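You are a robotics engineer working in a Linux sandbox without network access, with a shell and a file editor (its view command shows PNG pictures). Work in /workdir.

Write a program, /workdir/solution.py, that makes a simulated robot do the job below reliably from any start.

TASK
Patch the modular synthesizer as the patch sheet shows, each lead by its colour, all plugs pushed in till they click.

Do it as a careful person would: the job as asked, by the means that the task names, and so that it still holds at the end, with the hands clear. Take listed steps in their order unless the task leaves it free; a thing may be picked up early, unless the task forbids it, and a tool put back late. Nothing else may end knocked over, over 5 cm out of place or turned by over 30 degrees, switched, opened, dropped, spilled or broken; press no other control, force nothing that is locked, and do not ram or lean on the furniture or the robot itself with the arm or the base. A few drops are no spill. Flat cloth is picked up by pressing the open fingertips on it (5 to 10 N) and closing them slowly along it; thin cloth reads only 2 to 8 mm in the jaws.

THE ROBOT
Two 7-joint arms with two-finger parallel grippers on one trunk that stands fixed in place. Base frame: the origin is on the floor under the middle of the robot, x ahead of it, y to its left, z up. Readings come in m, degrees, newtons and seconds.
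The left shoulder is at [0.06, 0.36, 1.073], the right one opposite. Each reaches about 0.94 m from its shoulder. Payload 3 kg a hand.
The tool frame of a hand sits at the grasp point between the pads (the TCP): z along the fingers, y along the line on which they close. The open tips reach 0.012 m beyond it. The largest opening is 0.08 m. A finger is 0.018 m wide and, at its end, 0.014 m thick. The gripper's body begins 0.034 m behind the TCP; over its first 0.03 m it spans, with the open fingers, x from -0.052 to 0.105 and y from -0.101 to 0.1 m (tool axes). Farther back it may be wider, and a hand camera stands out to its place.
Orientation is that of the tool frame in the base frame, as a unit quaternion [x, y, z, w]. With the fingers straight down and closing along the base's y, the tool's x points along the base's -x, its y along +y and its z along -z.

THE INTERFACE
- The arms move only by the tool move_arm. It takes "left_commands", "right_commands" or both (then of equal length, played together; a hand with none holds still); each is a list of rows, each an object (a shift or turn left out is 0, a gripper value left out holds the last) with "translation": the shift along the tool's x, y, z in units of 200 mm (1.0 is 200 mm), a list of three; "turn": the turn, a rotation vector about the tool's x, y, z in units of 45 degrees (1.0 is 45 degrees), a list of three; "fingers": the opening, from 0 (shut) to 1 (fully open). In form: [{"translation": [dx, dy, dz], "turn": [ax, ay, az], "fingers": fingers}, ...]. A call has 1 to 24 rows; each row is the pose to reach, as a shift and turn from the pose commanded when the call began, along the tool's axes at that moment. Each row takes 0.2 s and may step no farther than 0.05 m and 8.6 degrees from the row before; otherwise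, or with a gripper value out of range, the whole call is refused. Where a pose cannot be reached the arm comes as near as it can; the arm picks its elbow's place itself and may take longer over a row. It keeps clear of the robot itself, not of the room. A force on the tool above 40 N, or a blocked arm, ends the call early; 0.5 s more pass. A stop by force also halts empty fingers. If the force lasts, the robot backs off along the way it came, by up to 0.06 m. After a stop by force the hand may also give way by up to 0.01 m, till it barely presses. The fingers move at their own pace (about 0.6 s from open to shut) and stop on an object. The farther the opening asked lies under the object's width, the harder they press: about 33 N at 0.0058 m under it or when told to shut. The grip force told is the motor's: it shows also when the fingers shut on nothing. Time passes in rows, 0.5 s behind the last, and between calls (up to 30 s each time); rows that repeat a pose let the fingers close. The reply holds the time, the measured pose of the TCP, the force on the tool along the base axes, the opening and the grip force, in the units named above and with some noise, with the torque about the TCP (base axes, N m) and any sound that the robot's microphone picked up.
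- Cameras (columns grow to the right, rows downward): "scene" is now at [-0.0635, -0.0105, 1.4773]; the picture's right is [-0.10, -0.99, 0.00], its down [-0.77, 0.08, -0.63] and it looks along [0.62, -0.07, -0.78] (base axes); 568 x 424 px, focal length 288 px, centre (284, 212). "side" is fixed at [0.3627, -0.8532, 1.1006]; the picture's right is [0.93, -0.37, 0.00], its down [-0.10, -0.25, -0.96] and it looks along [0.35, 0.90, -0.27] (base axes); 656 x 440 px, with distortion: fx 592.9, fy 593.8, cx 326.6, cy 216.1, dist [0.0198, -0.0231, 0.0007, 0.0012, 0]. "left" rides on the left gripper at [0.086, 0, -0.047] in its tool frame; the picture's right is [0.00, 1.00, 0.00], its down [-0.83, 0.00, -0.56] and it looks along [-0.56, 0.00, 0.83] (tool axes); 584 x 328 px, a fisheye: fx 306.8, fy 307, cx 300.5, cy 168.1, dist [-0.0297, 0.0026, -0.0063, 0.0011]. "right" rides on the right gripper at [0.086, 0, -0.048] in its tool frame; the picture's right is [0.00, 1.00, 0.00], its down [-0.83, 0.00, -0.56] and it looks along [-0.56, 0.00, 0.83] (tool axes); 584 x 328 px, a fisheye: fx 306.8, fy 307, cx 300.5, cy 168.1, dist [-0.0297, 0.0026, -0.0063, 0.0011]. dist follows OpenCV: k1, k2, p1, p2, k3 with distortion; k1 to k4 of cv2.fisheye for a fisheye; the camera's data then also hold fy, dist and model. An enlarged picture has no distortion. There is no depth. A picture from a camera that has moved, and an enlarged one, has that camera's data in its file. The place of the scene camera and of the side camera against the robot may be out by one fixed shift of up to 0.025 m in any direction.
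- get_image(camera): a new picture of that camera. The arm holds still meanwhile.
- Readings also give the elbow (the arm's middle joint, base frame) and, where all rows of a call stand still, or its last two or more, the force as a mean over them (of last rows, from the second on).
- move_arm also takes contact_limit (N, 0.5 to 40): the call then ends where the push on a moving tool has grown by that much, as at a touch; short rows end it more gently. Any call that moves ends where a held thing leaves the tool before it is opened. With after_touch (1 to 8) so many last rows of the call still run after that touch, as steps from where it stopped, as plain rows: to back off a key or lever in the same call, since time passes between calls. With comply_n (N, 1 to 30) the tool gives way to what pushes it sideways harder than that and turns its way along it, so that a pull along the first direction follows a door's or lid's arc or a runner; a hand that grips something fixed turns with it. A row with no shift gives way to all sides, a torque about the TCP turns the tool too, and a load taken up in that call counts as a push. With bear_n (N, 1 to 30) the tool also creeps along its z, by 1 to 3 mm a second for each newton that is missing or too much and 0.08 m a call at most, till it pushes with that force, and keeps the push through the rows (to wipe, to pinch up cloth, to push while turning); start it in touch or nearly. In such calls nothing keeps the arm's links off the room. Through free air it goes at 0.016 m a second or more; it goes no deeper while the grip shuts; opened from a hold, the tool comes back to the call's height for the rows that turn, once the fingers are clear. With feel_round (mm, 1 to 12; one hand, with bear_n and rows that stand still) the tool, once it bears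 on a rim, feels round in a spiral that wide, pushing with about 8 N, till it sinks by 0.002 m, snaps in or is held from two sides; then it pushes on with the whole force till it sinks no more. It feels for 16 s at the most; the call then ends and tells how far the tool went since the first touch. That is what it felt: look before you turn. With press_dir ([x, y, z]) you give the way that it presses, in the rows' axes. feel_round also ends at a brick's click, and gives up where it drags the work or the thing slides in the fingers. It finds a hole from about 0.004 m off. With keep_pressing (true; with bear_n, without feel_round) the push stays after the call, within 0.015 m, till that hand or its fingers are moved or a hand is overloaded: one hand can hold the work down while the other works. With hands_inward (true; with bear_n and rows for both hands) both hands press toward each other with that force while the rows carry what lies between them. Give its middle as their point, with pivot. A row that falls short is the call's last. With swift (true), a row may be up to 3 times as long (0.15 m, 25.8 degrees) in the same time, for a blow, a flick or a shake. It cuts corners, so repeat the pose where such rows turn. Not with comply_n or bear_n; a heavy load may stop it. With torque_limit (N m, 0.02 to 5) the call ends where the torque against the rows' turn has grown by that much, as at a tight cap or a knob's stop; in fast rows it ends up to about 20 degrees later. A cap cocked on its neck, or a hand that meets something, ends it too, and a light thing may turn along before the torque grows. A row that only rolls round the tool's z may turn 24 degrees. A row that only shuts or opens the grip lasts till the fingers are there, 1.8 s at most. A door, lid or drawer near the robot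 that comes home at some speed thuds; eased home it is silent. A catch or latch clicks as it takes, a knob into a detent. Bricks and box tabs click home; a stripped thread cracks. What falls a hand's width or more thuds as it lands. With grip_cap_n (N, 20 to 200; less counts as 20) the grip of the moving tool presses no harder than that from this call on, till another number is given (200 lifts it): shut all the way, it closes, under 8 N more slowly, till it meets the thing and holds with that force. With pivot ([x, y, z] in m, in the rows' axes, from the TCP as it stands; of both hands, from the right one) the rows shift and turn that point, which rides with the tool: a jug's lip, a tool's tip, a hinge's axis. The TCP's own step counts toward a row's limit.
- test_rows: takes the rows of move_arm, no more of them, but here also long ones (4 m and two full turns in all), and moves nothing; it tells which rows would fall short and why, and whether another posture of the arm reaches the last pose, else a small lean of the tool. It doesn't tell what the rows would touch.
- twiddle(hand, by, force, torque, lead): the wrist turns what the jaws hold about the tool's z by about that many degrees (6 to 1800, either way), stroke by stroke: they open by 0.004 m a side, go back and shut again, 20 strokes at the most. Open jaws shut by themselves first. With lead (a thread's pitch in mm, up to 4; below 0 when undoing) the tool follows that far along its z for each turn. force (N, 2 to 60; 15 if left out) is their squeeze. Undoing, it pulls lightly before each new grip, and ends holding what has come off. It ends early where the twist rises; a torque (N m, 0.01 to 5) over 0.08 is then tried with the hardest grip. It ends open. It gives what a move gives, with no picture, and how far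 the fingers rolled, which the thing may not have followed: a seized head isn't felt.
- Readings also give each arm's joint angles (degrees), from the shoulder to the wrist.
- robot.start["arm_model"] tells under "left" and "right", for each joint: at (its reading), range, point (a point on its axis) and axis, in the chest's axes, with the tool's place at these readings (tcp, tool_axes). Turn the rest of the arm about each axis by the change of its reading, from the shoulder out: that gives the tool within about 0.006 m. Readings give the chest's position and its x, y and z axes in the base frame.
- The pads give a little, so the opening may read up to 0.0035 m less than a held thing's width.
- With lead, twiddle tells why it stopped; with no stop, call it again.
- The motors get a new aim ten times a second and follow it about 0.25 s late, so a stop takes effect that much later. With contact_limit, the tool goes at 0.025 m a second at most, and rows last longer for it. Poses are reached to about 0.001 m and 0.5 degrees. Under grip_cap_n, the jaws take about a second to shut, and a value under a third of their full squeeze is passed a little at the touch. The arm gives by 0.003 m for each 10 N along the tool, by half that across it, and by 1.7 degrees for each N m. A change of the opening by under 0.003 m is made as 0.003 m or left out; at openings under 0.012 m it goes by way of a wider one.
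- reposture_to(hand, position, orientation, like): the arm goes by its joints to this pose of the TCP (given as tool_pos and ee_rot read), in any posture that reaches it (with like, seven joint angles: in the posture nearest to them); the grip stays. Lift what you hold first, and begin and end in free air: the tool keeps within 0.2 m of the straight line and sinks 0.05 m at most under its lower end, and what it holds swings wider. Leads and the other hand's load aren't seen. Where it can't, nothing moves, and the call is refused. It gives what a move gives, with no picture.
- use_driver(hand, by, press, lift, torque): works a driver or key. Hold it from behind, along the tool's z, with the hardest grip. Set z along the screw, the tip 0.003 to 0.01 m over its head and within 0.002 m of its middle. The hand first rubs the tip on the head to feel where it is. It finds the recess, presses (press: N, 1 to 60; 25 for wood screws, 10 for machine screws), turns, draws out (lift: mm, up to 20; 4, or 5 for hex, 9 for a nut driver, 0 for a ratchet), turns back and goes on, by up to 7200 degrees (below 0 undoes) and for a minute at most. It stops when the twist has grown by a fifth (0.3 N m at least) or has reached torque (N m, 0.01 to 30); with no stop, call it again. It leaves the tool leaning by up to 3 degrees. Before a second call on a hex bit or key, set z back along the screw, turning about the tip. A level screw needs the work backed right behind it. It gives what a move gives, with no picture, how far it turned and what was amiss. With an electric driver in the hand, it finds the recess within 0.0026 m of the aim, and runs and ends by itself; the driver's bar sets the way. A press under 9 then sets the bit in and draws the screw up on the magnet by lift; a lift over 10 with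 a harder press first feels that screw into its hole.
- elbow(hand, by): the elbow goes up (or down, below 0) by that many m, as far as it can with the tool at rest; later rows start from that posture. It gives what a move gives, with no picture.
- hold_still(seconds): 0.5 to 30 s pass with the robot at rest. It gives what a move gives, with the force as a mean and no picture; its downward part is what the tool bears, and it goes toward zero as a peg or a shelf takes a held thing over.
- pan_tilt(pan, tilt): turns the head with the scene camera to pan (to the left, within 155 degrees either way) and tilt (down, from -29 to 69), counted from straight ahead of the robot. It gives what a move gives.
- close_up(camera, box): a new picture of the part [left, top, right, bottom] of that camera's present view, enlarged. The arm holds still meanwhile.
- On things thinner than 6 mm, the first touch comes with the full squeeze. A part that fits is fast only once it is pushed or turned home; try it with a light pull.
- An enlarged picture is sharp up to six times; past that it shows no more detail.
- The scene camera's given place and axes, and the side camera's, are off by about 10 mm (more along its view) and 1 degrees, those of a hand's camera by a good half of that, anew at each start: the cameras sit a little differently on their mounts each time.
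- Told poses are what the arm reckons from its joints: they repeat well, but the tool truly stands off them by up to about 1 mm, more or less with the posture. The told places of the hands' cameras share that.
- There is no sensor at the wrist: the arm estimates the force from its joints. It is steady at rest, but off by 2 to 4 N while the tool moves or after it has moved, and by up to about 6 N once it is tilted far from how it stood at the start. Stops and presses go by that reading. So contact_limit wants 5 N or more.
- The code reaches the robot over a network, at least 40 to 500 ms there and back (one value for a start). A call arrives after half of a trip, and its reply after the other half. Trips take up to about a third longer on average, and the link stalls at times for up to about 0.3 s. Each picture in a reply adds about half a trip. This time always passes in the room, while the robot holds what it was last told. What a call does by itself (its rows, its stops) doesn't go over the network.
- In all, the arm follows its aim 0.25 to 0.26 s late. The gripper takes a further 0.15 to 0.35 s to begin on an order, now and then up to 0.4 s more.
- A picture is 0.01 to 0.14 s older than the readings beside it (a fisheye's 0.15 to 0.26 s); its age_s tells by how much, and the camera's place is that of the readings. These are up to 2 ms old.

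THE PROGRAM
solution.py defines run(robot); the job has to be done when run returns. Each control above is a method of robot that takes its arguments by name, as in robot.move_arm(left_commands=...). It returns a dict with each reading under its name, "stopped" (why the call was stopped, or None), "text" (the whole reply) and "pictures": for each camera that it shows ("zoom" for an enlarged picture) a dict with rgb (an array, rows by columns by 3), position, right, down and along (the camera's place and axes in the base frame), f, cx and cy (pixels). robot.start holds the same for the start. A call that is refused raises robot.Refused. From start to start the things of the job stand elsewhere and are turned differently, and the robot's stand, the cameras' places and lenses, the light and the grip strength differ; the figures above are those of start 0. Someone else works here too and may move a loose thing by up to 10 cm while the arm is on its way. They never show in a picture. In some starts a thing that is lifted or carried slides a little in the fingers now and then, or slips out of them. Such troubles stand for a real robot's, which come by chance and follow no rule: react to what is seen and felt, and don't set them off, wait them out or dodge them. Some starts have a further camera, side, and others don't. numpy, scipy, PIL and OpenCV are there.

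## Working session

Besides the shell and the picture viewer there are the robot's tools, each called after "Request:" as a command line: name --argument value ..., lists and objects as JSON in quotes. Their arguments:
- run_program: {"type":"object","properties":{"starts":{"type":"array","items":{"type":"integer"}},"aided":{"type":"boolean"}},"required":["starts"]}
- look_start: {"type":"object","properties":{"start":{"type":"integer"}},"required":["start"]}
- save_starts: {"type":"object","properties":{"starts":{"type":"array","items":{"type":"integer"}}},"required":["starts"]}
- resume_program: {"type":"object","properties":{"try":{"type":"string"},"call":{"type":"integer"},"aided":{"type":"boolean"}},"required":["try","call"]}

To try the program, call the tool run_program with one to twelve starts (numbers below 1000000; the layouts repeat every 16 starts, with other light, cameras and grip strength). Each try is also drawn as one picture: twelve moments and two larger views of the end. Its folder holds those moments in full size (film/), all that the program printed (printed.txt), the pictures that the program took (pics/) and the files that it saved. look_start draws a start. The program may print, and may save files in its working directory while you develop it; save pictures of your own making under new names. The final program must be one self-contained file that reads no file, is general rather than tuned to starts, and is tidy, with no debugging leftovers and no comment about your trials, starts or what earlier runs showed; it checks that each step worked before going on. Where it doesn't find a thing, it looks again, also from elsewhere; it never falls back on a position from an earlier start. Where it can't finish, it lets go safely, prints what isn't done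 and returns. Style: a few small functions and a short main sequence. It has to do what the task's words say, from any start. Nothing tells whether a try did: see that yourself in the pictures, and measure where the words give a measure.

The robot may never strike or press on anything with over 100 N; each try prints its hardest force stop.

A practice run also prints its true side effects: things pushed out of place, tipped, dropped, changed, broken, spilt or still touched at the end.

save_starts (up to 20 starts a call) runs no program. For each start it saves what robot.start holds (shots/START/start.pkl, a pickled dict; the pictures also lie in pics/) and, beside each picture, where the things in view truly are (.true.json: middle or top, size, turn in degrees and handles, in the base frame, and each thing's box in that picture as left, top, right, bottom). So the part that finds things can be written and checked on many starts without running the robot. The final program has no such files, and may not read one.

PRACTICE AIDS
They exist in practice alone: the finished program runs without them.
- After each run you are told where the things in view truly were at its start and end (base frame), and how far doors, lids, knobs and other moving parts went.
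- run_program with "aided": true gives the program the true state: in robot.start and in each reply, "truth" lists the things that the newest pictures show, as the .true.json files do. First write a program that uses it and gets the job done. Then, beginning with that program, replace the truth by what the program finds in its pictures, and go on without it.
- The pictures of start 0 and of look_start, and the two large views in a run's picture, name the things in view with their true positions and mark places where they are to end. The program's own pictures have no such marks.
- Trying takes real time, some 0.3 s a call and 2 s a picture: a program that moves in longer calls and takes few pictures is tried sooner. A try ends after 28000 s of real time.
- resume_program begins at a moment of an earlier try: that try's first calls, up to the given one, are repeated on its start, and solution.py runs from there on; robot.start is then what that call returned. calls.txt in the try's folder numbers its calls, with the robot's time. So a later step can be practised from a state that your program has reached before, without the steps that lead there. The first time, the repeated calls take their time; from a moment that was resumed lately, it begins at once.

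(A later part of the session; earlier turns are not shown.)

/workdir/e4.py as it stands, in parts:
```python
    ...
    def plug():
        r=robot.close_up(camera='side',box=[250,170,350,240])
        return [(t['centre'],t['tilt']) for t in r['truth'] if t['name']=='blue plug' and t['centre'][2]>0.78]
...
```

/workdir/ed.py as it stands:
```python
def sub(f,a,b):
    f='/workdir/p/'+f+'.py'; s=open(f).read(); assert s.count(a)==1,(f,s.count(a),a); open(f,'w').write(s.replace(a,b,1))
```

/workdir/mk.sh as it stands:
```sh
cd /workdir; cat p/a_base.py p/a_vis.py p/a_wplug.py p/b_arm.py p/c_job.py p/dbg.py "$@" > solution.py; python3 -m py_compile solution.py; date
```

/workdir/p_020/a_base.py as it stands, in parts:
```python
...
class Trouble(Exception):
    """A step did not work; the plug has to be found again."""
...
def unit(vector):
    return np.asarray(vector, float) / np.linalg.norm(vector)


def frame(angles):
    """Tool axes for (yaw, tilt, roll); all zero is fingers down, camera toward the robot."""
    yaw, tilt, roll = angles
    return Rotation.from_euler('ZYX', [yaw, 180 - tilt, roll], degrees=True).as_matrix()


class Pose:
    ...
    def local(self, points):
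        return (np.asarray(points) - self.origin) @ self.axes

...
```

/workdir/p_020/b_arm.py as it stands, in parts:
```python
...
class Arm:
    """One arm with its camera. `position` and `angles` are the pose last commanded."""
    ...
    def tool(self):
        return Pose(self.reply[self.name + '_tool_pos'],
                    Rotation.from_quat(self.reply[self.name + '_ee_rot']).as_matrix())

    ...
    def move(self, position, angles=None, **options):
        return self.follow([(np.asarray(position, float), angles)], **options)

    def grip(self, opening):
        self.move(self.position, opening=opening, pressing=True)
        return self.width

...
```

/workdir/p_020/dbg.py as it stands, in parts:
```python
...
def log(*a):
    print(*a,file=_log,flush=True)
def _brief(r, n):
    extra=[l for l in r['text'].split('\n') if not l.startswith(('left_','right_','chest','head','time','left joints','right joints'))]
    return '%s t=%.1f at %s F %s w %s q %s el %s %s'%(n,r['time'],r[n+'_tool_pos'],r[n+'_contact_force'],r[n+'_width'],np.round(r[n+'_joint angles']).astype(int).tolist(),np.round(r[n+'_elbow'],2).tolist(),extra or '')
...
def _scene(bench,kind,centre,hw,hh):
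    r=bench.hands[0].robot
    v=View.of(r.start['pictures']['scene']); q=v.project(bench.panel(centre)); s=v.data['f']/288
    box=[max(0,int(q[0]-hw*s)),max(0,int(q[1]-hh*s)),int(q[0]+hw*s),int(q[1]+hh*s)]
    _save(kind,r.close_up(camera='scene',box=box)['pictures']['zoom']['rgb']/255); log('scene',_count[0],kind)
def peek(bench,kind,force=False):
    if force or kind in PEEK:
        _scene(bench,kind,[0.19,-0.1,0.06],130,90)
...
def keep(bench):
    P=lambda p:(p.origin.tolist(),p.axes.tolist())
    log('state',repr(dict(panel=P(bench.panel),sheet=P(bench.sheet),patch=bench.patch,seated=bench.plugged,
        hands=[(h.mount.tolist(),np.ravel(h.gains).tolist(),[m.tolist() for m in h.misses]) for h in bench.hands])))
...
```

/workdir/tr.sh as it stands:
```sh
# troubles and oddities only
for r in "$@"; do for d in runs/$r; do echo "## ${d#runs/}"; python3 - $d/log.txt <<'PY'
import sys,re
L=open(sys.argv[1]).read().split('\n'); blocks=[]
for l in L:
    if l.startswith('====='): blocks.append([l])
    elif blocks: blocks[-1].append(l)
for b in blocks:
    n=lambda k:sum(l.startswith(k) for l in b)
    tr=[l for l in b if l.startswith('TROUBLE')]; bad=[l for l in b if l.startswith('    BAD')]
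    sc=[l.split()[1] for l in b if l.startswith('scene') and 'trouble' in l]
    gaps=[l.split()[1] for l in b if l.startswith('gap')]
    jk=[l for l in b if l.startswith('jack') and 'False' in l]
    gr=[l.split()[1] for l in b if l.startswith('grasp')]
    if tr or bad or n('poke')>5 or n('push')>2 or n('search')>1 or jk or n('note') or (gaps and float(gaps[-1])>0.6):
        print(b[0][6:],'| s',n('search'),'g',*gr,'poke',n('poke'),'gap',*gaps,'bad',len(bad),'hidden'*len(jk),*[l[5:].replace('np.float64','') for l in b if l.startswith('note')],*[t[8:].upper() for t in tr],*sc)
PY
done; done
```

```bash
cd /workdir && cat -n p/a_vis.py p/a_wplug.py p/dbg.py
```

```text
     1	
     2	
     3	def white_balance(view):
     4	    """Gains that make the bench, the largest bright and nearly colourless thing, grey."""
     5	    _, saturation, value = cv2.split(cv2.cvtColor(view.rgb, cv2.COLOR_RGB2HSV))
     6	    bench = np.median(view.rgb[(saturation < 0.2) & (value > 0.3)], 0)
     7	    return bench.mean() / bench
     8	
     9	
    10	def tint(rgb, colour):
    11	    """For each pixel, from 0 to 1, how surely it has a lead's colour."""
    12	    hue, saturation, value = cv2.split(cv2.cvtColor(rgb, cv2.COLOR_RGB2HSV))
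    13	    middle, tolerance, full, darkest = COLOURS[colour]
    14	    off = np.abs((hue - middle + 180) % 360 - 180)
    15	    margins = [(tolerance - off) / 4, (saturation / full - 0.5) / 0.3, (value - darkest) / 0.06]
    16	    return np.clip(np.min(margins, 0) + 0.5, 0, 1).astype(np.float32)
    17	
    18	
    19	def spot_jacks(view, panel, reach, names=JACKS):
    20	    """Pixels of the empty jacks that show within `reach` of where they should be."""
    21	    step, half = 0.00015, 0.003
    22	    radius = np.hypot(*np.meshgrid(*[np.arange(-half, half + step / 2, step)] * 2))
    23	    template = np.interp(radius, [0.0019, 0.0026, 0.0028, 0.0034], [0, 1, 1, 0.45])
    24	    found = {}
    25	    for name in names:
    26	        if view.sees(panel(JACKS[name]), 20):
    27	            low = JACKS[name][:2] - reach - half
    28	            score, place = best_match(grey(view.flatten(panel, low, low + 2 * (reach + half), step)), template)
    29	            if score > 0.7:
    30	                found[name] = view.project(panel([*(low + half + place * step), 0]))
    31	    return found
    32	
    33	
    34	def jack_errors(view, panel, spotted):
    35	    """How far, in mm across the line of sight, the spotted jacks are from their places."""
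    36	    places = panel(np.reshape([JACKS[name] for name in spotted], (-1, 3)))
    37	    scale = 1000 * view.pose.local(places)[:, 2:] / view.data['f']
    38	    return (view.project(places) - np.reshape(list(spotted.values()), (-1, 2))) * scale
    39	
    40	
    41	def calibrate(pictures, panel, names=JACKS, leeway=1):
    42	    """Each camera's mount and the panel's pose, from enlarged pictures of the jacks.
    43	
    44	    With little leeway the mounts and the panel's height stay as they are.
    45	    """
    46	    spread = leeway * np.r_[np.repeat([0.05, 0.1] * 2, 3), np.inf, np.inf, 0.1, np.inf]
    47	
    48	    def unpack(x):
    49	        return x[:12].reshape(2, 6), panel.nudged(x[12:15], [0, 0, x[15]])
    50	
    51	    def errors(x):
    52	        mounts, pose = unpack(x)
    53	        return np.concatenate([jack_errors(view.mounted(mounts[hand]), pose, spotted).ravel()
    54	                               for hand, view, spotted in seen] + [x / spread])
    55	
    56	    x = np.zeros(16)
    57	    for reach, slack in ((0.016, 3), (0.005, 1), (0.002, 0.3)):
    58	        mounts, pose = unpack(x)
    59	        seen = [(hand, view, spot_jacks(view.mounted(mounts[hand]), pose, reach, names)) for hand, view in pictures]
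    60	        fit = least_squares(errors, x, x_scale=0.01, loss='cauchy', f_scale=slack)
    61	        x = fit.x
    62	    return (*unpack(x), [len(spotted) for _, _, spotted in seen], fit.fun)
    63	
    64	
    65	def read_sheet(view, panel):
    66	    """The sheet's pose and, for each colour, the two jacks that its diagram marks (or None)."""
    67	    step, low, high = 0.0015, np.array([-0.15, 0.1]), np.array([0.5, 0.27])
    68	    corner = np.min(list(DIAGRAM.values()), 0) - 0.012
    69	    template = np.zeros(np.int32((np.max(list(DIAGRAM.values()), 0) + 0.012 - corner) / step)[::-1], np.float32)
    70	    for place in DIAGRAM.values():
    71	        cv2.circle(template, np.rint((place - corner) / step).astype(int).tolist(), 4, 1, -1)
    72	    tints = {colour: tint(view.rgb, colour) for colour in COLOURS}
    73	    coloured, found = np.max(list(tints.values()), 0), []
    74	    for distance in np.arange(0.06, 0.2, 0.012):
    75	        for turn in np.radians(np.arange(-16, 17, 2)):
    76	            plane = panel.nudged([0.19, distance, CASE[0, 2]], [0, 0, turn]).nudged([-0.19, 0, 0], [np.pi / 3, 0, 0])
    77	            dots = cv2.morphologyEx(view.flatten(plane, low, high, step, coloured), cv2.MORPH_OPEN, np.ones((3, 3)))
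    78	            score, place = best_match(dots, template - template.mean(), cv2.TM_CCORR)
    79	            found.append((score, plane.nudged([*(low + place * step - corner), 0])))
    80	    sheet = max(found, key=lambda item: item[0])[1]
    81	    patch = {}
    82	    for name, place in DIAGRAM.items():
    83	        share = {colour: view.flatten(sheet, place - 0.003, place + 0.003, 0.001, tints[colour]).mean()
    84	                 for colour in COLOURS}
    85	        if max(share.values()) > 0.4:
    86	            patch.setdefault(max(share, key=share.get), []).append(name)
    87	    complete = len(patch) == len(COLOURS) and all(len(ends) == 2 for ends in patch.values())
    88	    return sheet, patch if complete else None
    89	
    90	
    91	def standing_height(view, jack, colour):
    92	    """How far above its seat the plug in a jack stands, by its barrel's two ends; None if that does not show."""
    93	    toward, step, tints = unit((view.pose.origin - jack) * [1, 1, 0]), 0.0004, tint(view.rgb, colour)
    94	    middle = Pose(jack, np.c_[np.cross(UP, toward), UP, toward])
    95	    front = view.flatten(middle.nudged([0, 0, PLUG_RADIUS]), [-0.003, -0.002], [0.003, 0.04], step, tints).mean(1) > 0.6
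    96	    wide = view.flatten(middle, [-0.008, 0], [0.008, 0.045], step, tints).sum(1) * step > 0.0095
    97	    feet = [row * step - 0.002 for row in range(35) if front[row:row + 8].all() and front[row:row + 55].mean() > 0.6]
    98	    if not feet or wide.sum() < 20:
    99	        return None
   100	    if feet[0] < SEATED:
   101	        return feet[0]
   102	    top = step * (46 + np.argmin(np.r_[wide[50:], False]))
   103	    return min(feet[0], top - BARREL) if wide[50:58].all() else None
   104	
   105	
   106	def ring(x, radius, squareness=2.0):
   107	    turn = np.linspace(0, 2 * np.pi, 24, endpoint=False)
   108	    round_ = np.stack([np.cos(turn), np.sin(turn)], 1)
   109	    return np.c_[np.full(24, x), radius * round_ / np.linalg.norm(round_, squareness, 1, True)]
   110	
   111	
   112	# Corners of the plug's convex parts: barrel, strain relief and pin.
   113	PLUG_PARTS = [np.vstack([ring(0, PLUG_RADIUS, 3.5), ring(-BARREL, PLUG_RADIUS, 3.5)]),
   114	              np.vstack([ring(-BARREL, 0.0036), ring(-BARREL - RELIEF, 0.0025)]),
   115	              np.vstack([ring(0, 0.00175), ring(PIN - 0.002, 0.00175), ring(PIN, 0.001)])]
   116	
   117	
   118	def spot_plugs(view, tints, plane, low, high):
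   119	    """Scores and rough poses of plug-shaped patches of colour that lie on a level plane."""
   120	    step, headings = 0.0012, np.arange(0, 360, 10)
   121	    flat = view.flatten(plane, low, high, step, tints)
   122	    left, top, width, height = cv2.boundingRect(cv2.erode(np.uint8(flat > 0.5), np.ones((4, 4))))
   123	    if width == 0:
   124	        return []
   125	    flat = np.pad(flat, 45)[top:top + height + 90, left:left + width + 90]
   126	    x, y = np.meshgrid(*[np.arange(-40, 41) * step] * 2)
   127	    scores = []
   128	    for heading in np.radians(headings):
   129	        along, across = x * np.cos(heading) + y * np.sin(heading), np.abs(y * np.cos(heading) - x * np.sin(heading))
   130	        zones = [(0.9, (np.abs(along) < 0.011) & (across < 0.0048)),
   131	                 (0.25, (np.abs(along + 0.024) < 0.011) & (across < 0.002)),
   132	                 (-0.8, (np.abs(along) < 0.02) & (np.abs(across - 0.0105) < 0.002)),
   133	                 (-0.3, (np.abs(along - 0.021) < 0.005) & (across < 0.005))]
   134	        scores.append(cv2.filter2D(flat, -1, np.float32(sum(gain * zone / zone.sum() for gain, zone in zones))))
   135	    best, found = np.max(scores, 0), []
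   136	    while best.max() > 0.55 and len(found) < 4:
   137	        row, column = np.unravel_index(best.argmax(), best.shape)
   138	        heading = headings[np.argmax([score[row, column] for score in scores])]
   139	        middle = plane([*(low + step * (np.array([column + left, row + top]) - 45)), 0])
   140	        found.append((best.max(), Pose.level(middle, plane.heading + heading).nudged([BARREL / 2, 0, 0])))
   141	        rear = np.array([column, row]) - 22 * np.array([np.cos(np.radians(heading)), np.sin(np.radians(heading))])
   142	        cv2.line(best, (int(column), int(row)), rear.astype(int).tolist(), 0, 14)
   143	        cv2.circle(best, (int(column), int(row)), 10, 0, -1)
   144	    return found
   145	
   146	
   147	def outline(view, plug, spacing):
   148	    """Points of the plug on its outline, their outward directions in the picture, and their parts."""
   149	    hulls, found = [], []
   150	    for corners in PLUG_PARTS:
   151	        pixels = view.project(plug(corners))
   152	        order = cv2.convexHull(np.float32(pixels), returnPoints=False)[:, 0]
   153	        sides = np.roll(pixels[order], -1, 0) - pixels[order]
   154	        lengths = np.linalg.norm(sides, axis=1) + 1e-9
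   155	        hulls.append((corners[order], pixels[order], sides[:, ::-1] * [1, -1] / lengths[:, None], lengths))
   156	    for part, (corners, _, normals, lengths) in enumerate(hulls):
   157	        place = np.interp(np.arange(0, lengths.sum(), spacing), np.r_[0, np.cumsum(lengths)], range(len(lengths) + 1))
   158	        side, share = place.astype(int), place[:, None] % 1
   159	        points = corners[side] * (1 - share) + np.roll(corners, -1, 0)[side] * share
   160	        pixels = view.project(plug(points))
   161	        outside = np.all([((pixels[:, None] - rim) * outward).sum(2).max(1) > 1.5
   162	                          for other, (_, rim, outward, _) in enumerate(hulls) if other != part], 0)
   163	        found.append((points[outside], normals[side][outside], np.full(outside.sum(), part)))
   164	    return [np.concatenate(items) for items in zip(*found)]
   165	
   166	
   167	def find_edges(view, tints, pixels, normals, coloured, reach):
   168	    """How far along each normal the plug's edge lies, and how clearly it shows (0 to 1)."""
   169	    steps, gap = np.arange(-reach - 3, reach + 3.1, 0.25), 12
   170	    lines = pixels[:, None] + normals[:, None] * steps[:, None]
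   171	    rgb, inside = cv2.GaussianBlur(sample(view.rgb, lines), (13, 1), 3), sample(tints, lines)
   172	    contrast = np.linalg.norm(np.gradient(rgb, axis=1), axis=2)[:, gap:-gap] * 4
   173	    before, after = inside[:, :-2 * gap], inside[:, 2 * gap:]
   174	    fitting = np.where(coloured[:, None], before - after > 0.35, before < 0.5)
   175	    evidence = contrast * fitting * (1 - 0.6 * (steps[gap:-gap] / reach) ** 2)
   176	    in_view = np.all((pixels > 4) & (pixels < np.array(view.rgb.shape[1::-1]) - 5), 1)
   177	    return steps[gap + evidence.argmax(1)], np.clip(evidence.max(1) / 0.03, 0, 1) * in_view
   178	
   179	
   180	def fit_plug(views, colour, plug, expected, shows=lambda points, eye: 1):
   181	    """The pose that fits the plug's outline to the views, and the least share of an outline that fits.
   182	
   183	    `expected(pose)` gives the errors of what is known beforehand, in standard deviations, and
   184	    `shows(points, eye)` tells which points are not hidden. A second view may be a little out.
   185	    """
   186	    tints, out = [tint(view.rgb, colour) for view in views], np.zeros(2)
   187	    for reach in (0.005, 0.003, 0.002, 0.0013, 0.0008, 0.0005):
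   188	        measured = []
   189	        for index, (view, image) in enumerate(zip(views, tints)):
   190	            scale = view.data['f'] / view.pose.local(plug.origin)[2]
   191	            points, normals, parts = outline(view, plug, 0.0004 * scale)
   192	            pixels = view.project(plug(points)) + index * out * scale
   193	            offsets, clear = find_edges(view, image, pixels, normals, parts < 2, max(2, reach * scale))
   194	            matters = np.array([1, 0.6, 0.7 if reach < 0.002 else 0])[parts] * np.where(points[:, 0] > PIN - 0.001, 2, 1)
   195	            measured.append((view, points, normals, (pixels * normals).sum(1) + offsets, scale, clear,
   196	                             matters * shows(plug(points), view.pose.origin)))
   197	
   198	        def gaps(pose, shift):
   199	            return [((view.project(pose(points)) * normals).sum(1) - edge) / scale + index * normals @ shift
   200	                    for index, (view, points, normals, edge, scale, _, _) in enumerate(measured)]
   201	
   202	        def errors(x):
   203	            pose, slack = plug.nudged(x[:3], x[3:6]), reach / 3
   204	            soft = [np.arcsinh(gap / slack) / (1 + (gap / slack) ** 2) ** 0.125 * clear * matters * 12 * reach ** 0.45
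   205	                    for gap, (*_, clear, matters) in zip(gaps(pose, x[6:]), measured)]
   206	            return np.concatenate([*soft, expected(pose), x[6:] / max(0.0005, reach)])
   207	
   208	        x = least_squares(errors, np.r_[np.zeros(6), out], x_scale=np.repeat([0.001, 0.05, 0.001], [3, 3, 2]), max_nfev=8).x
   209	        plug, out = plug.nudged(x[:3], x[3:6]), x[6:]
   210	    plug.out = out
   211	    return plug, min(np.average(np.exp(-(gap / 0.0003) ** 2) * (clear > 0.3), weights=matters + 1e-6)
   212	                     for gap, (*_, clear, matters) in zip(gaps(plug, out), measured))
   213	
   214	
   215	_log=open('log.txt','w')
   216	def log(*a):
   217	    print(*a,file=_log,flush=True)
   218	def _brief(r, n):
   219	    extra=[l for l in r['text'].split('\n') if not l.startswith(('left_','right_','chest','head','time','left joints','right joints'))]
   220	    return '%s t=%.1f at %s F %s w %s q %s el %s %s'%(n,r['time'],r[n+'_tool_pos'],r[n+'_contact_force'],r[n+'_width'],np.round(r[n+'_joint angles']).astype(int).tolist(),np.round(r[n+'_elbow'],2).tolist(),extra or '')
   221	_follow=Arm.follow
   222	def _f(self,*a,**k):
   223	    ok=_follow(self,*a,**k); log('   ','ok ' if ok else 'BAD',_brief(self.reply,self.name),np.round(self.angles).tolist()); return ok
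   224	Arm.follow=_f
   225	np.set_printoptions(precision=4,suppress=True,linewidth=200)
   226	LIMIT=7
   227	PEEK=()
   228	_count=[0]
   229	def _save(kind,im):
   230	    _count[0]+=1
   231	    cv2.imwrite('d%03d_%s.jpg'%(_count[0],kind),np.uint8(np.clip(im,0,1)*255)[...,::-1])
   232	def overlay(views,plug):
   233	    ims=[]
   234	    for i,view in enumerate(views):
   235	        im=view.rgb.copy(); pts,n,parts=outline(view,plug,7)
   236	        for q in view.project(plug(pts))+i*plug.out*view.data['f']/view.pose.local(plug.origin)[2]:
   237	            cv2.circle(im,(int(round(q[0]*16)),int(round(q[1]*16))),14,(0,1,1),-1,cv2.LINE_8,4)
   238	        ims.append(cv2.resize(im,(480,480),interpolation=cv2.INTER_AREA))
   239	    return np.hstack(ims)
   240	def dump(kind,views,*rest):
   241	    import pickle
   242	    plain=lambda o:(o.origin,o.axes) if isinstance(o,Pose) else o
   243	    pickle.dump(([(np.uint8(np.clip(v.rgb,0,1)*255),plain(v.pose),{k:x for k,x in v.data.items() if k!='rgb'}) for v in views],[plain(r) for r in rest]),open('k%03d_%s.pkl'%(_count[0]+1,kind),'wb'))
   244	def show(kind,views,plug,*info):
   245	    _save(kind+'2'*(len(views)>1),overlay(views,plug))
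   246	    log('show',_count[0],kind,*[np.round(i,4 if np.ndim(i)==0 and i<0.02 else 3 if np.max(np.abs(i))<2 else 1) for i in info])
   247	def _scene(bench,kind,centre,hw,hh):
   248	    r=bench.hands[0].robot
   249	    v=View.of(r.start['pictures']['scene']); q=v.project(bench.panel(centre)); s=v.data['f']/288
   250	    box=[max(0,int(q[0]-hw*s)),max(0,int(q[1]-hh*s)),int(q[0]+hw*s),int(q[1]+hh*s)]
   251	    _save(kind,r.close_up(camera='scene',box=box)['pictures']['zoom']['rgb']/255); log('scene',_count[0],kind)
   252	def peek(bench,kind,force=False):
   253	    if force or kind in PEEK:
   254	        _scene(bench,kind,[0.19,-0.1,0.06],130,90)
   255	def snapshot(bench):
   256	    for h in bench.hands: h.park()
   257	    _scene(bench,'snap',[0.19,-0.06,0],115,65)
   258	RESUME=None
   259	def keep(bench):
   260	    P=lambda p:(p.origin.tolist(),p.axes.tolist())
   261	    log('state',repr(dict(panel=P(bench.panel),sheet=P(bench.sheet),patch=bench.patch,seated=bench.plugged,
   262	        hands=[(h.mount.tolist(),np.ravel(h.gains).tolist(),[m.tolist() for m in h.misses]) for h in bench.hands])))
   263	def start(robot):
   264	    if not RESUME:
   265	        return Bench(robot)
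   266	    pics={n:robot.get_image(camera=n)['pictures'][n] for n in ('left','right','scene')}
   267	    robot.start.update(robot.hold_still(seconds=0.5)); robot.start['pictures']=pics
   268	    bench=Bench(robot); bench.panel=Pose(*RESUME['panel']); bench.sheet=Pose(*RESUME['sheet']); bench.patch=RESUME['patch']; bench.plugged={k:0 if isinstance(v,str) else v for k,v in RESUME['seated'].items()}
   269	    for h,(m,g,mi) in zip(bench.hands,RESUME['hands']):
   270	        h.mount=np.array(m); h.gains=np.array(g); h.misses=[np.array(x) for x in mi]
   271	    return bench
```

```bash
cd /workdir && ls runs | tail -14 && cat last.py && python3 last.py 2 '020_start1*'
```

```text
019_start30
019_start31
020_start16
020_start17
020_start18
020_start19
020_start20
020_start21
020_start22
020_start24
020_start25
020_start28
020_start29
020_start30
import sys,glob,subprocess,cv2,numpy as np
# last snapshot of each run
ims=[]
for r in sys.argv[2:]:
  for d in sorted(glob.glob('runs/'+r),key=lambda s:int(s.split('start')[1])):
    f=sorted(glob.glob(d+'/d*_snap.jpg'))
    if not f: continue
    im=cv2.imread(f[-1]); c=1600//int(sys.argv[1]); im=cv2.resize(im,(c,int(c*0.565)),interpolation=cv2.INTER_AREA)
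    cv2.putText(im,d[5:],(3,14),0,0.5,(0,255,0),1); ims.append(im)
n=int(sys.argv[1])
while len(ims)%n: ims.append(ims[0]*0)
cv2.imwrite('v/m.png',np.vstack([np.hstack(ims[i:i+n]) for i in range(0,len(ims),n)]))
```

View /workdir/v/m.png

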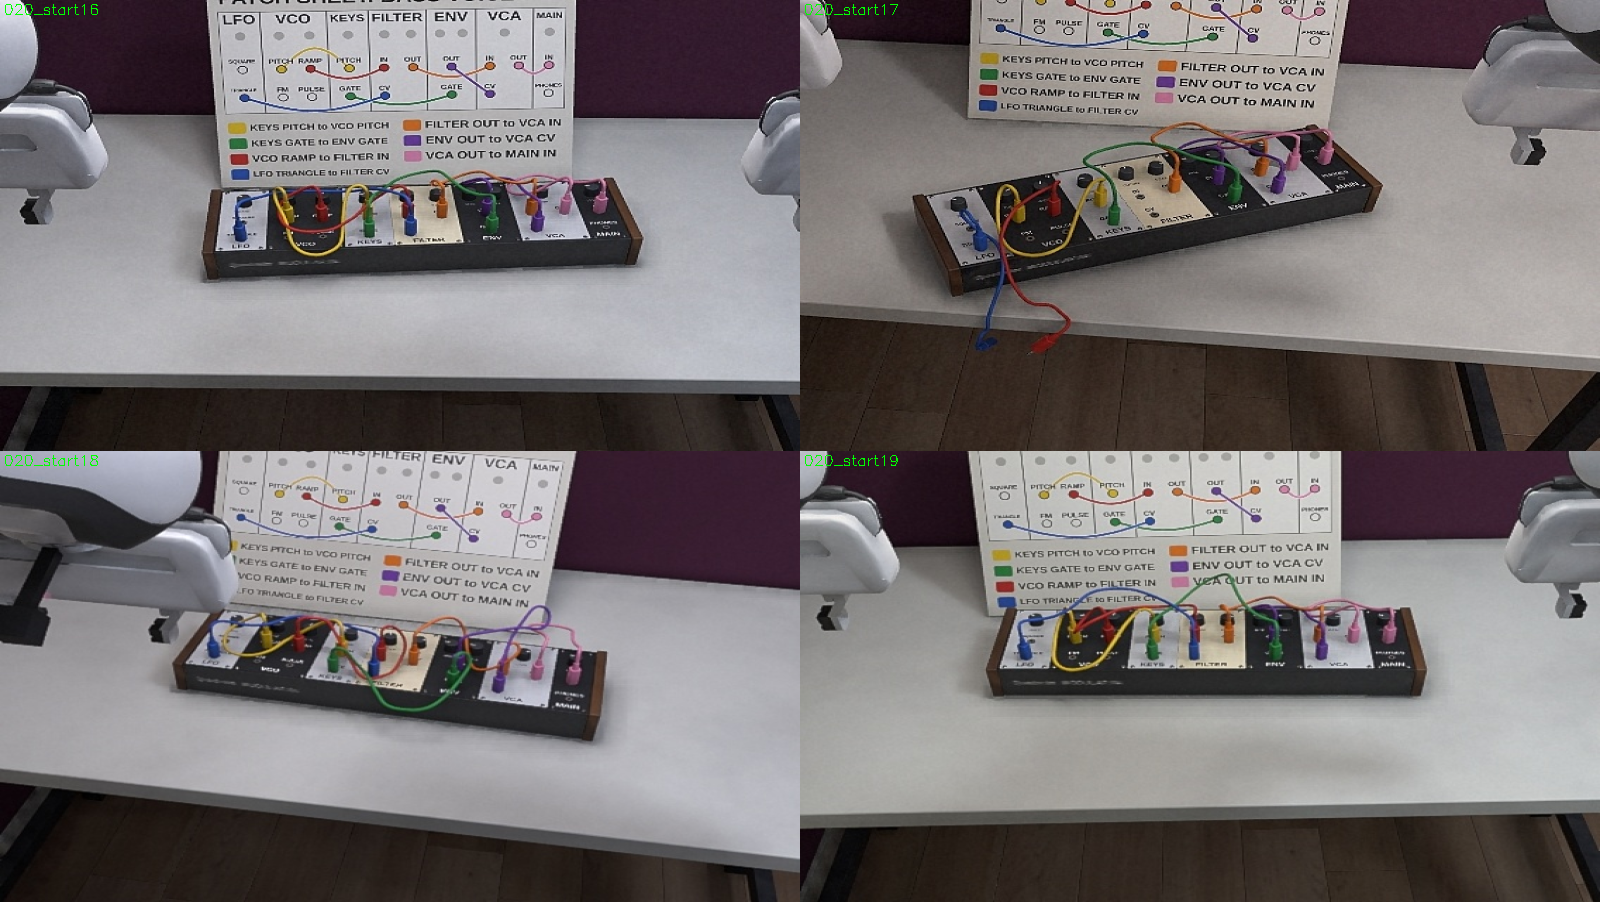

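```bash
cd /workdir && cat > e.py <<'EOF'
from ed import sub
sub('b_arm', '''    def adopt_measured(self):
        turn = Rotation.from_matrix(self.tool.axes @ frame([0, 0, 0]))
        angles = turn.as_euler('ZYX', degrees=True) * [1, -1, -1]
        if abs(self.angles[1]) > 85:
            angles = self.angles.copy()
''', '''    @property
    def twist(self):
        """How far the tool is turned from the pose commanded."""
        return np.degrees(Rotation.from_matrix(self.tool.axes.T @ frame(self.angles)).magnitude())

    def adopt_measured(self):
        turn = Rotation.from_matrix(self.tool.axes @ frame([0, 0, 0]))
        angles = turn.as_euler('ZYX', degrees=True) * [1, -1, -1]
        if abs(self.angles[1]) > 85 and self.twist < 5:
            angles = self.angles.copy()
''')
sub('b_arm', '''    def follow(self, stops,''', '''    def send(self, rows, **options):
        """Plays rows; False if the arm was stopped or could not reach one."""
        self.reply.update(self.robot.move_arm(**{self.name + '_commands': rows}, **options))
        self.clicked |= 'snap' in self.reply['text']
        if self.reply['stopped'] or 'out of reach' in self.reply['text']:
            self.adopt_measured()
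            return False
        return True

    def follow(self, stops,''')
sub('b_arm', '''            self.reply.update(self.robot.move_arm(**{self.name + '_commands': self.rows(batch, **extra)}, **options))
            self.position, self.angles = batch[-1]
            self.clicked |= 'snap' in self.reply['text']
            lag = np.linalg.norm(self.tool.origin - self.position)
            twist = np.degrees(Rotation.from_matrix(self.tool.axes.T @ frame(self.angles)).magnitude())
            short = 'out of reach' in self.reply['text'] or lag > (0.03 if pressing else 0.01) or twist > 4
            if short or self.reply['stopped']:
                self.adopt_measured()
''', '''            rows = self.rows(batch, **extra)
            self.position, self.angles = batch[-1]
            if not self.send(rows, **options):
                return False
            lag = np.linalg.norm(self.tool.origin - self.position)
            if lag > (0.03 if pressing else 0.01) or self.twist > 4:
                self.adopt_measured()
''')
sub('b_arm', '''        self.move(self.position, opening=opening, pressing=True)
        return self.width
''', '''        self.send([{'fingers': opening / 0.08}])
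        return self.width
''')
sub('c_job', '''def regrip(bench, hand, colour, held, station):
''', '''def twirl(hand, helper, plug, way):
    """The helper goes half round the plug's axis and back, and takes the plug along in one of the two ways."""
    axis, pivot = -helper.tool.axes.T @ plug.axes[:, 0] * [1, 0, 1], helper.tool.local(plug.origin) * [1, 0, 1]
    for turn in (hand.side, -hand.side):
        holder, other = (helper, hand) if turn == way else (hand, helper)
        if not 0.001 < holder.grip(0) < 0.0128:
            raise Trouble('the plug was lost between the hands')
        other.grip(0.022)
        rows = [{'turn': (unit(axis) * angle / 45).tolist()} for angle in turn * np.r_[np.linspace(0, 180, 23)[1:], 180]]
        if not helper.send(rows, pivot=pivot.tolist()):
            raise Trouble('the other hand could not turn the plug')
        peek(None, 'twirl')


def regrip(bench, hand, colour, held, station, way=0):
''')
sub('c_job', '''pivot=np.array([0, 0, 0.006]), pause=1)
    hand.grip(0)
''', '''pivot=np.array([0, 0, 0.006]), pause=1)
    if way:
        log('twirl', way == hand.side)
        twirl(hand, helper, plug, way)
    hand.grip(0)
''')
sub('c_job', '''bench.panel([anchor[0] + aside, -0.15, 0.12]))''', '''bench.panel([anchor[0] + aside, -0.15, 0.12]), np.sign(jack[0] - anchor[0]))''')
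sub('dbg', '''Arm.follow=_f
''', '''Arm.follow=_f
_send=Arm.send
def _s(self,rows,**k):
    ok=_send(self,rows,**k)
    if 'translation' not in rows[0]: log('   ','ok ' if ok else 'BAD',_brief(self.reply,self.name),'grip' if 'fingers' in rows[0] else 'revolve')
    return ok
Arm.send=_s
_bench=[]
''')
sub('dbg', '''        _scene(bench,kind,[0.19,-0.1,0.06],130,90)''', '''        _scene(bench or _bench[0],kind,[0.19,-0.1,0.06],130,90)''')
sub('dbg', '''def keep(bench):
''', '''def keep(bench):
    _bench[:]=[bench]
''')
EOF
python3 e.py && printf "LIMIT=4\nPEEK=('twirl',)\n" > x.py && sh mk.sh x.py
```

```text
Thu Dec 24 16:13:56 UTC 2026
```

Request:
run_program --starts '[16,18,19,22]'

```text
start 16: the program ran to its end; ended at 867 s after 457 calls; force stops 0; side effects: none; picture: runs/021_start16/film.png
truly, at the start (base frame, m): yellow patch lead middle [0.679, 0.228, 0.743]; yellow plug middle [0.656, 0.135, 0.745], turned -68.0 degrees; yellow plug middle [0.617, 0.155, 0.745], turned -167.0 degrees; green patch lead middle [0.573, -0.277, 0.743]; green plug middle [0.593, -0.183, 0.745], turned 15.0 degrees; green plug middle [0.633, -0.202, 0.745], turned 5.0 degrees; red patch lead middle [0.886, 0.368, 0.743]; red plug middle [0.891, 0.272, 0.745], turned -150.0 degrees; red plug middle [0.847, 0.28, 0.745], turned -150.0 degrees; blue patch lead middle [0.638, 0.398, 0.743]; blue plug middle [0.67, 0.308, 0.745], turned -134.0 degrees; blue plug middle [0.626, 0.303, 0.745], turned -34.0 degrees; orange patch lead middle [0.663, -0.365, 0.743]; orange plug middle [0.606, -0.288, 0.745], turned 62.0 degrees; orange plug middle [0.645, -0.27, 0.745], turned 64.0 degrees; purple patch lead middle [0.635, -0.101, 0.743]
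truly, at the end (base frame, m): yellow patch lead middle [0.793, 0.122, 0.874]; yellow plug middle [0.793, 0.053, 0.804], turned 15.0 degrees; yellow plug middle [0.786, 0.137, 0.804], turned 31.0 degrees; green patch lead middle [0.574, -0.278, 0.743]; green plug middle [0.593, -0.183, 0.745], turned 15.0 degrees; green plug middle [0.633, -0.203, 0.745], turned 118.0 degrees; red patch lead middle [0.759, 0.078, 0.851]; red plug middle [0.796, 0.01, 0.804], turned 5.0 degrees; red plug middle [0.789, 0.101, 0.804], turned 32.0 degrees; blue patch lead middle [0.638, 0.398, 0.743]; blue plug middle [0.67, 0.308, 0.745], turned -33.0 degrees; blue plug middle [0.626, 0.303, 0.745], turned -34.0 degrees; orange patch lead middle [0.787, -0.087, 0.826]; orange plug middle [0.8, -0.026, 0.804], turned 5.0 degrees; orange plug middle [0.808, -0.121, 0.804], turned 31.0 degrees; purple patch lead middle [0.637, -0.103, 0.743]
Not done: blue to LFO TRIANGLE, blue to FILTER CV, green to KEYS GATE, green to ENV GATE, purple to ENV OUT, purple to VCA CV

start 18: the program ran to its end; ended at 786 s after 476 calls; force stops 0; side effects: none; picture: runs/021_start18/film.png
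truly, at the start (base frame, m): yellow patch lead middle [0.634, 0.444, 0.743]; yellow plug middle [0.674, 0.356, 0.745], turned -95.0 degrees; yellow plug middle [0.631, 0.348, 0.745], turned -129.0 degrees; green patch lead middle [0.749, -0.243, 0.743]; green plug middle [0.739, -0.148, 0.745], turned 33.0 degrees; green plug middle [0.783, -0.154, 0.745], turned 133.0 degrees; red patch lead middle [0.757, 0.528, 0.743]; red plug middle [0.799, 0.442, 0.745], turned -128.0 degrees; red plug middle [0.756, 0.433, 0.745], turned -128.0 degrees; blue patch lead middle [0.667, 0.532, 0.743]; blue plug middle [0.691, 0.439, 0.745], turned -139.0 degrees; blue plug middle [0.646, 0.439, 0.746], turned 90.0 degrees; orange patch lead middle [0.678, -0.239, 0.743]; orange plug middle [0.632, -0.155, 0.745], turned 155.0 degrees; orange plug middle [0.674, -0.144, 0.745], turned 55.0 degrees; purple patch lead middle [0.629, 0.176, 0.743]
truly, at the end (base frame, m): yellow patch lead middle [0.799, 0.27, 0.868]; yellow plug middle [0.79, 0.275, 0.804], turned 21.0 degrees; yellow plug middle [0.786, 0.192, 0.804], turned 128.0 degrees; green patch lead middle [0.743, -0.243, 0.743]; green plug middle [0.739, -0.148, 0.745], turned 19.0 degrees; green plug middle [0.782, -0.154, 0.745], turned 136.0 degrees; red patch lead middle [0.766, 0.205, 0.826]; red plug middle [0.784, 0.148, 0.804], turned -74.0 degrees; red plug middle [0.788, 0.239, 0.804], turned -29.0 degrees; blue patch lead middle [0.596, 0.374, 0.743]; blue plug middle [0.69, 0.428, 0.745], turned 78.0 degrees; blue plug middle [0.685, 0.336, 0.745], turned 50.0 degrees; orange patch lead middle [0.788, 0.021, 0.84]; orange plug middle [0.778, 0.017, 0.804], turned -37.0 degrees; orange plug middle [0.782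, 0.113, 0.806], turned 36.0 degrees; purple patch lead middle [0.629, 0.176, 0.743]
Not done: blue to LFO TRIANGLE, blue to FILTER CV, green to KEYS GATE, green to ENV GATE, purple to ENV OUT, purple to VCA CV

start 19: the program ran to its end; ended at 699 s after 444 calls; force stops 0; side effects: none; picture: runs/021_start19/film.png
truly, at the start (base frame, m): yellow patch lead middle [0.638, 0.265, 0.743]; yellow plug middle [0.63, 0.172, 0.745], turned -49.0 degrees; yellow plug middle [0.587, 0.182, 0.745], turned -156.0 degrees; green patch lead middle [0.613, -0.315, 0.743]; green plug middle [0.611, -0.218, 0.745], turned 28.0 degrees; green plug middle [0.654, -0.228, 0.745], turned 128.0 degrees; red patch lead middle [0.787, 0.37, 0.743]; red plug middle [0.791, 0.275, 0.745], turned -151.0 degrees; red plug middle [0.748, 0.283, 0.745], turned -151.0 degrees; blue patch lead middle [0.629, 0.36, 0.743]; blue plug middle [0.606, 0.267, 0.745], turned -68.0 degrees; blue plug middle [0.567, 0.288, 0.745], turned -68.0 degrees; orange patch lead middle [0.673, -0.414, 0.743]; orange plug middle [0.647, -0.322, 0.745], turned 142.0 degrees; orange plug middle [0.691, -0.32, 0.745], turned 43.0 degrees; purple patch lead middle [0.526, -0.023, 0.743]
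truly, at the end (base frame, m): yellow patch lead middle [0.765, 0.123, 0.871]; yellow plug middle [0.76, 0.053, 0.804], turned 20.0 degrees; yellow plug middle [0.763, 0.137, 0.804], turned 24.0 degrees; green patch lead middle [0.604, -0.312, 0.743]; green plug middle [0.611, -0.218, 0.745], turned 13.0 degrees; green plug middle [0.654, -0.228, 0.745], turned 27.0 degrees; red patch lead middle [0.729, 0.083, 0.852]; red plug middle [0.758, 0.011, 0.804], turned -1.0 degrees; red plug middle [0.761, 0.101, 0.804], turned 24.0 degrees; blue patch lead middle [0.609, 0.368, 0.743]; blue plug middle [0.606, 0.269, 0.745], turned -49.0 degrees; blue plug middle [0.566, 0.287, 0.745], turned -43.0 degrees; orange patch lead middle [0.738, -0.081, 0.825]; orange plug middle [0.757, -0.026, 0.804], turned 23.0 degrees; orange plug middle [0.754, -0.121, 0.804], turned 21.0 degrees; purple patch lead middle [0.526, -0.023, 0.743]
Not done: blue to LFO TRIANGLE, blue to FILTER CV, green to KEYS GATE, green to ENV GATE, purple to ENV OUT, purple to VCA CV

start 22: the program ran to its end; ended at 837 s after 499 calls; force stops 0; side effects: none; picture: runs/021_start22/film.png
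truly, at the start (base frame, m): yellow patch lead middle [0.686, 0.357, 0.743]; yellow plug middle [0.734, 0.274, 0.745], turned -23.0 degrees; yellow plug middle [0.692, 0.261, 0.745], turned -123.0 degrees; green patch lead middle [0.738, -0.486, 0.756]; green plug middle [0.686, -0.406, 0.746], turned 27.0 degrees; green plug middle [0.735, -0.394, 0.747], turned 5.0 degrees; red patch lead middle [0.901, 0.316, 0.743]; red plug middle [0.885, 0.222, 0.745], turned -163.0 degrees; red plug middle [0.844, 0.239, 0.745], turned -163.0 degrees; blue patch lead middle [0.597, 0.282, 0.743]; blue plug middle [0.651, 0.202, 0.745], turned -119.0 degrees; blue plug middle [0.609, 0.187, 0.745], turned -19.0 degrees; orange patch lead middle [0.621, -0.338, 0.743]; orange plug middle [0.591, -0.247, 0.745], turned 50.0 degrees; orange plug middle [0.635, -0.243, 0.745], turned 45.0 degrees; purple patch lead middle [0.59, -0.177, 0.743]
truly, at the end (base frame, m): yellow patch lead middle [0.807, 0.013, 0.821]; yellow plug middle [0.778, -0.011, 0.804], turned 178.0 degrees; yellow plug middle [0.783, 0.073, 0.804], turned -27.0 degrees; green patch lead middle [0.729, -0.486, 0.756]; green plug middle [0.686, -0.406, 0.745], turned 27.0 degrees; green plug middle [0.697, -0.397, 0.746], turned 16.0 degrees; red patch lead middle [0.762, 0.0, 0.826]; red plug middle [0.776, -0.054, 0.804], turned -72.0 degrees; red plug middle [0.781, 0.037, 0.804], turned -27.0 degrees; blue patch lead middle [0.597, 0.282, 0.743]; blue plug middle [0.651, 0.202, 0.745], turned -119.0 degrees; blue plug middle [0.609, 0.187, 0.745], turned -119.0 degrees; orange patch lead middle [0.785, -0.176, 0.86]; orange plug middle [0.768, -0.186, 0.804], turned -29.0 degrees; orange plug middle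 [0.774, -0.09, 0.804], turned -27.0 degrees; purple patch lead middle [0.592, -0.177, 0.743]
Not done: blue to LFO TRIANGLE, blue to FILTER CV, green to KEYS GATE, green to ENV GATE, purple to ENV OUT, purple to VCA CV
```

```bash
cd /workdir && sh tr.sh '021_*'; grep -h '^twirl' runs/021_*/log.txt | sort | uniq -c; python3 last.py 2 '021_*'
```

```text
## 021_start16
## 021_start18
pink VCA OUT 0 124.9 | s 1 g 9.7 5.4 poke 3 gap 6.3 -0.2 bad 0 hidden
orange FILTER OUT 0 659.0 | s 1 g 4.5 3.5 poke 2 gap 3.3 -0.8 bad 1 
## 021_start19
## 021_start22
red VCO RAMP 0 380.7 | s 1 g 15.6 23.8 poke 0 gap bad 1  tracked 0.0007 [6, 5] 0.52 THE FINGERS LANDED ON SOMETHING 31
      2 twirl False
     14 twirl True
```

View /workdir/v/m.png

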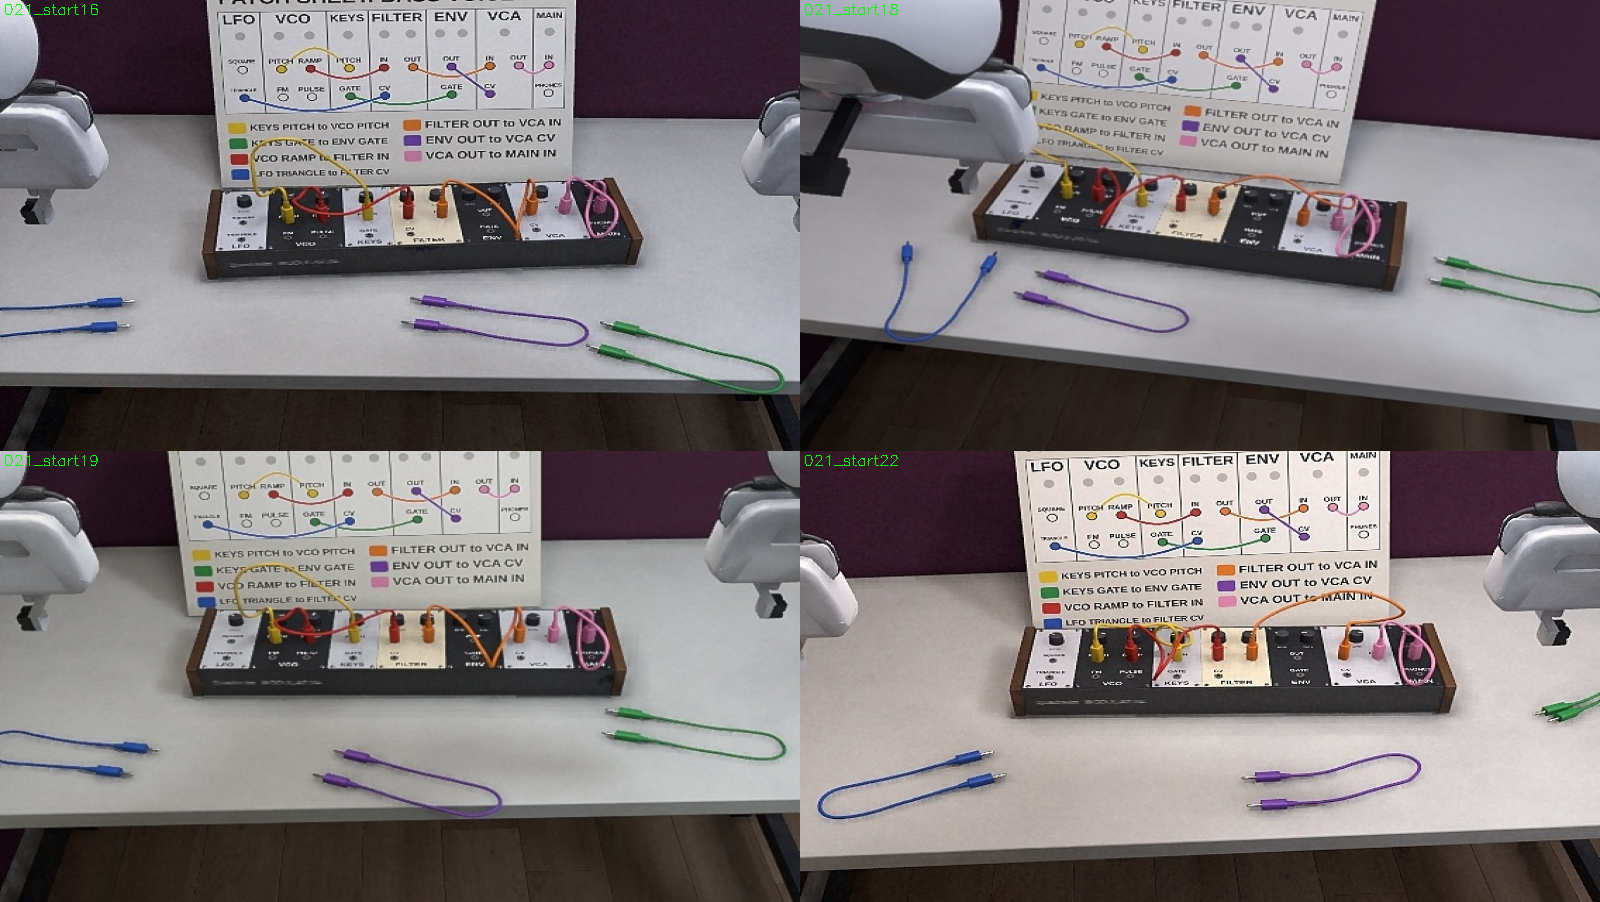

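```bash
cd /workdir && ls runs/021_start16 | head -150 | tr '\n' ' '; ls runs/021_start16/film runs/021_start19/film | tr '\n' ' '; cat dm.py; python3 dm.py 021_start19 3 530 'd*_inspect*' 
```

```text
calls.txt d001_pick.jpg d002_pick.jpg d003_held2.jpg d004_held2.jpg d005_held.jpg d006_held.jpg d007_pick.jpg d008_pick.jpg d009_held2.jpg d010_twirl.jpg d011_twirl.jpg d012_held2.jpg d013_held.jpg d014_held.jpg d015_held.jpg d016_pick.jpg d017_pick.jpg d018_held2.jpg d019_held2.jpg d020_held.jpg d021_held.jpg d022_pick.jpg d023_pick.jpg d024_held2.jpg d025_twirl.jpg d026_twirl.jpg d027_held2.jpg d028_held.jpg d029_held.jpg d030_pick.jpg d031_pick.jpg d032_held2.jpg d033_held2.jpg d034_held.jpg d035_held.jpg d036_pick.jpg d037_pick.jpg d038_held2.jpg d039_twirl.jpg d040_twirl.jpg d041_held2.jpg d042_held.jpg d043_held.jpg d044_pick.jpg d045_pick.jpg d046_held2.jpg d047_held2.jpg d048_held.jpg d049_held.jpg d050_held.jpg d051_pick.jpg d052_pick.jpg d053_held2.jpg d054_twirl.jpg d055_twirl.jpg d056_held2.jpg d057_held.jpg d058_held.jpg d059_snap.jpg d060_inspect.jpg d061_inspect.jpg d062_inspect.jpg d063_inspect.jpg d064_snap.jpg film film.png k001_search.pkl k003_held.pkl k003_pick.pkl k004_held.pkl k005_held.pkl k006_held.pkl k007_search.pkl k009_held.pkl k009_pick.pkl k012_held.pkl k013_held.pkl k014_held.pkl k015_held.pkl k016_search.pkl k018_held.pkl k018_pick.pkl k019_held.pkl k020_held.pkl k021_held.pkl k022_search.pkl k024_held.pkl k024_pick.pkl k027_held.pkl k028_held.pkl k029_held.pkl k030_search.pkl k032_held.pkl k032_pick.pkl k033_held.pkl k034_held.pkl k035_held.pkl k036_search.pkl k038_held.pkl k038_pick.pkl k041_held.pkl k042_held.pkl k043_held.pkl k044_search.pkl k046_held.pkl k046_pick.pkl k047_held.pkl k048_held.pkl k049_held.pkl k050_held.pkl k051_search.pkl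 k053_held.pkl k053_pick.pkl k056_held.pkl k057_held.pkl k058_held.pkl k060_inspect.pkl k061_inspect.pkl k062_inspect.pkl k063_inspect.pkl log.txt pics printed.txt solution.py runs/021_start16/film: 00_0s.png 01_34s.png 02_64s.png 03_103s.png 04_152s.png 05_215s.png 06_267s.png 07_379s.png 08_530s.png 09_693s.png 10_771s.png 11_867s.png  runs/021_start19/film: 00_0s.png 01_26s.png 02_62s.png 03_89s.png 04_115s.png 05_165s.png 06_212s.png 07_300s.png 08_378s.png 09_479s.png 10_661s.png 11_699s.png import sys, glob, cv2, numpy as np, os
# usage: dm.py run cols cell pattern...   (montage of files in a run folder)
run, cols, cell = sys.argv[1], int(sys.argv[2]), int(sys.argv[3])
files=[]
for p in sys.argv[4:]:
    files+=sorted(glob.glob(f'runs/{run}/{p}'))
ims=[]
for f in files:
    im=cv2.imread(f); s=cell/max(im.shape[:2]); im=cv2.resize(im,None,fx=s,fy=s,interpolation=cv2.INTER_AREA if s<1 else cv2.INTER_CUBIC)
    cv2.putText(im,'/'.join(f.split('/')[1:]).replace('pics/','').replace('_start','s')[:-4],(3,14),0,0.45,(0,0,0),3); cv2.putText(im,'/'.join(f.split('/')[1:]).replace('pics/','').replace('_start','s')[:-4],(3,14),0,0.45,(255,255,255),1)
    ims.append(im)
rows=[]
for i in range(0,len(ims),cols):
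    r=ims[i:i+cols]; h=max(x.shape[0] for x in r)
    row=np.zeros((h,cell*cols,3),np.uint8)
    for j,x in enumerate(r): row[:x.shape[0],j*cell:j*cell+x.shape[1]]=x[:,:cell]
    rows.append(row)
cv2.imwrite('v/m.png',np.vstack(rows)); print(len(ims))
4
```

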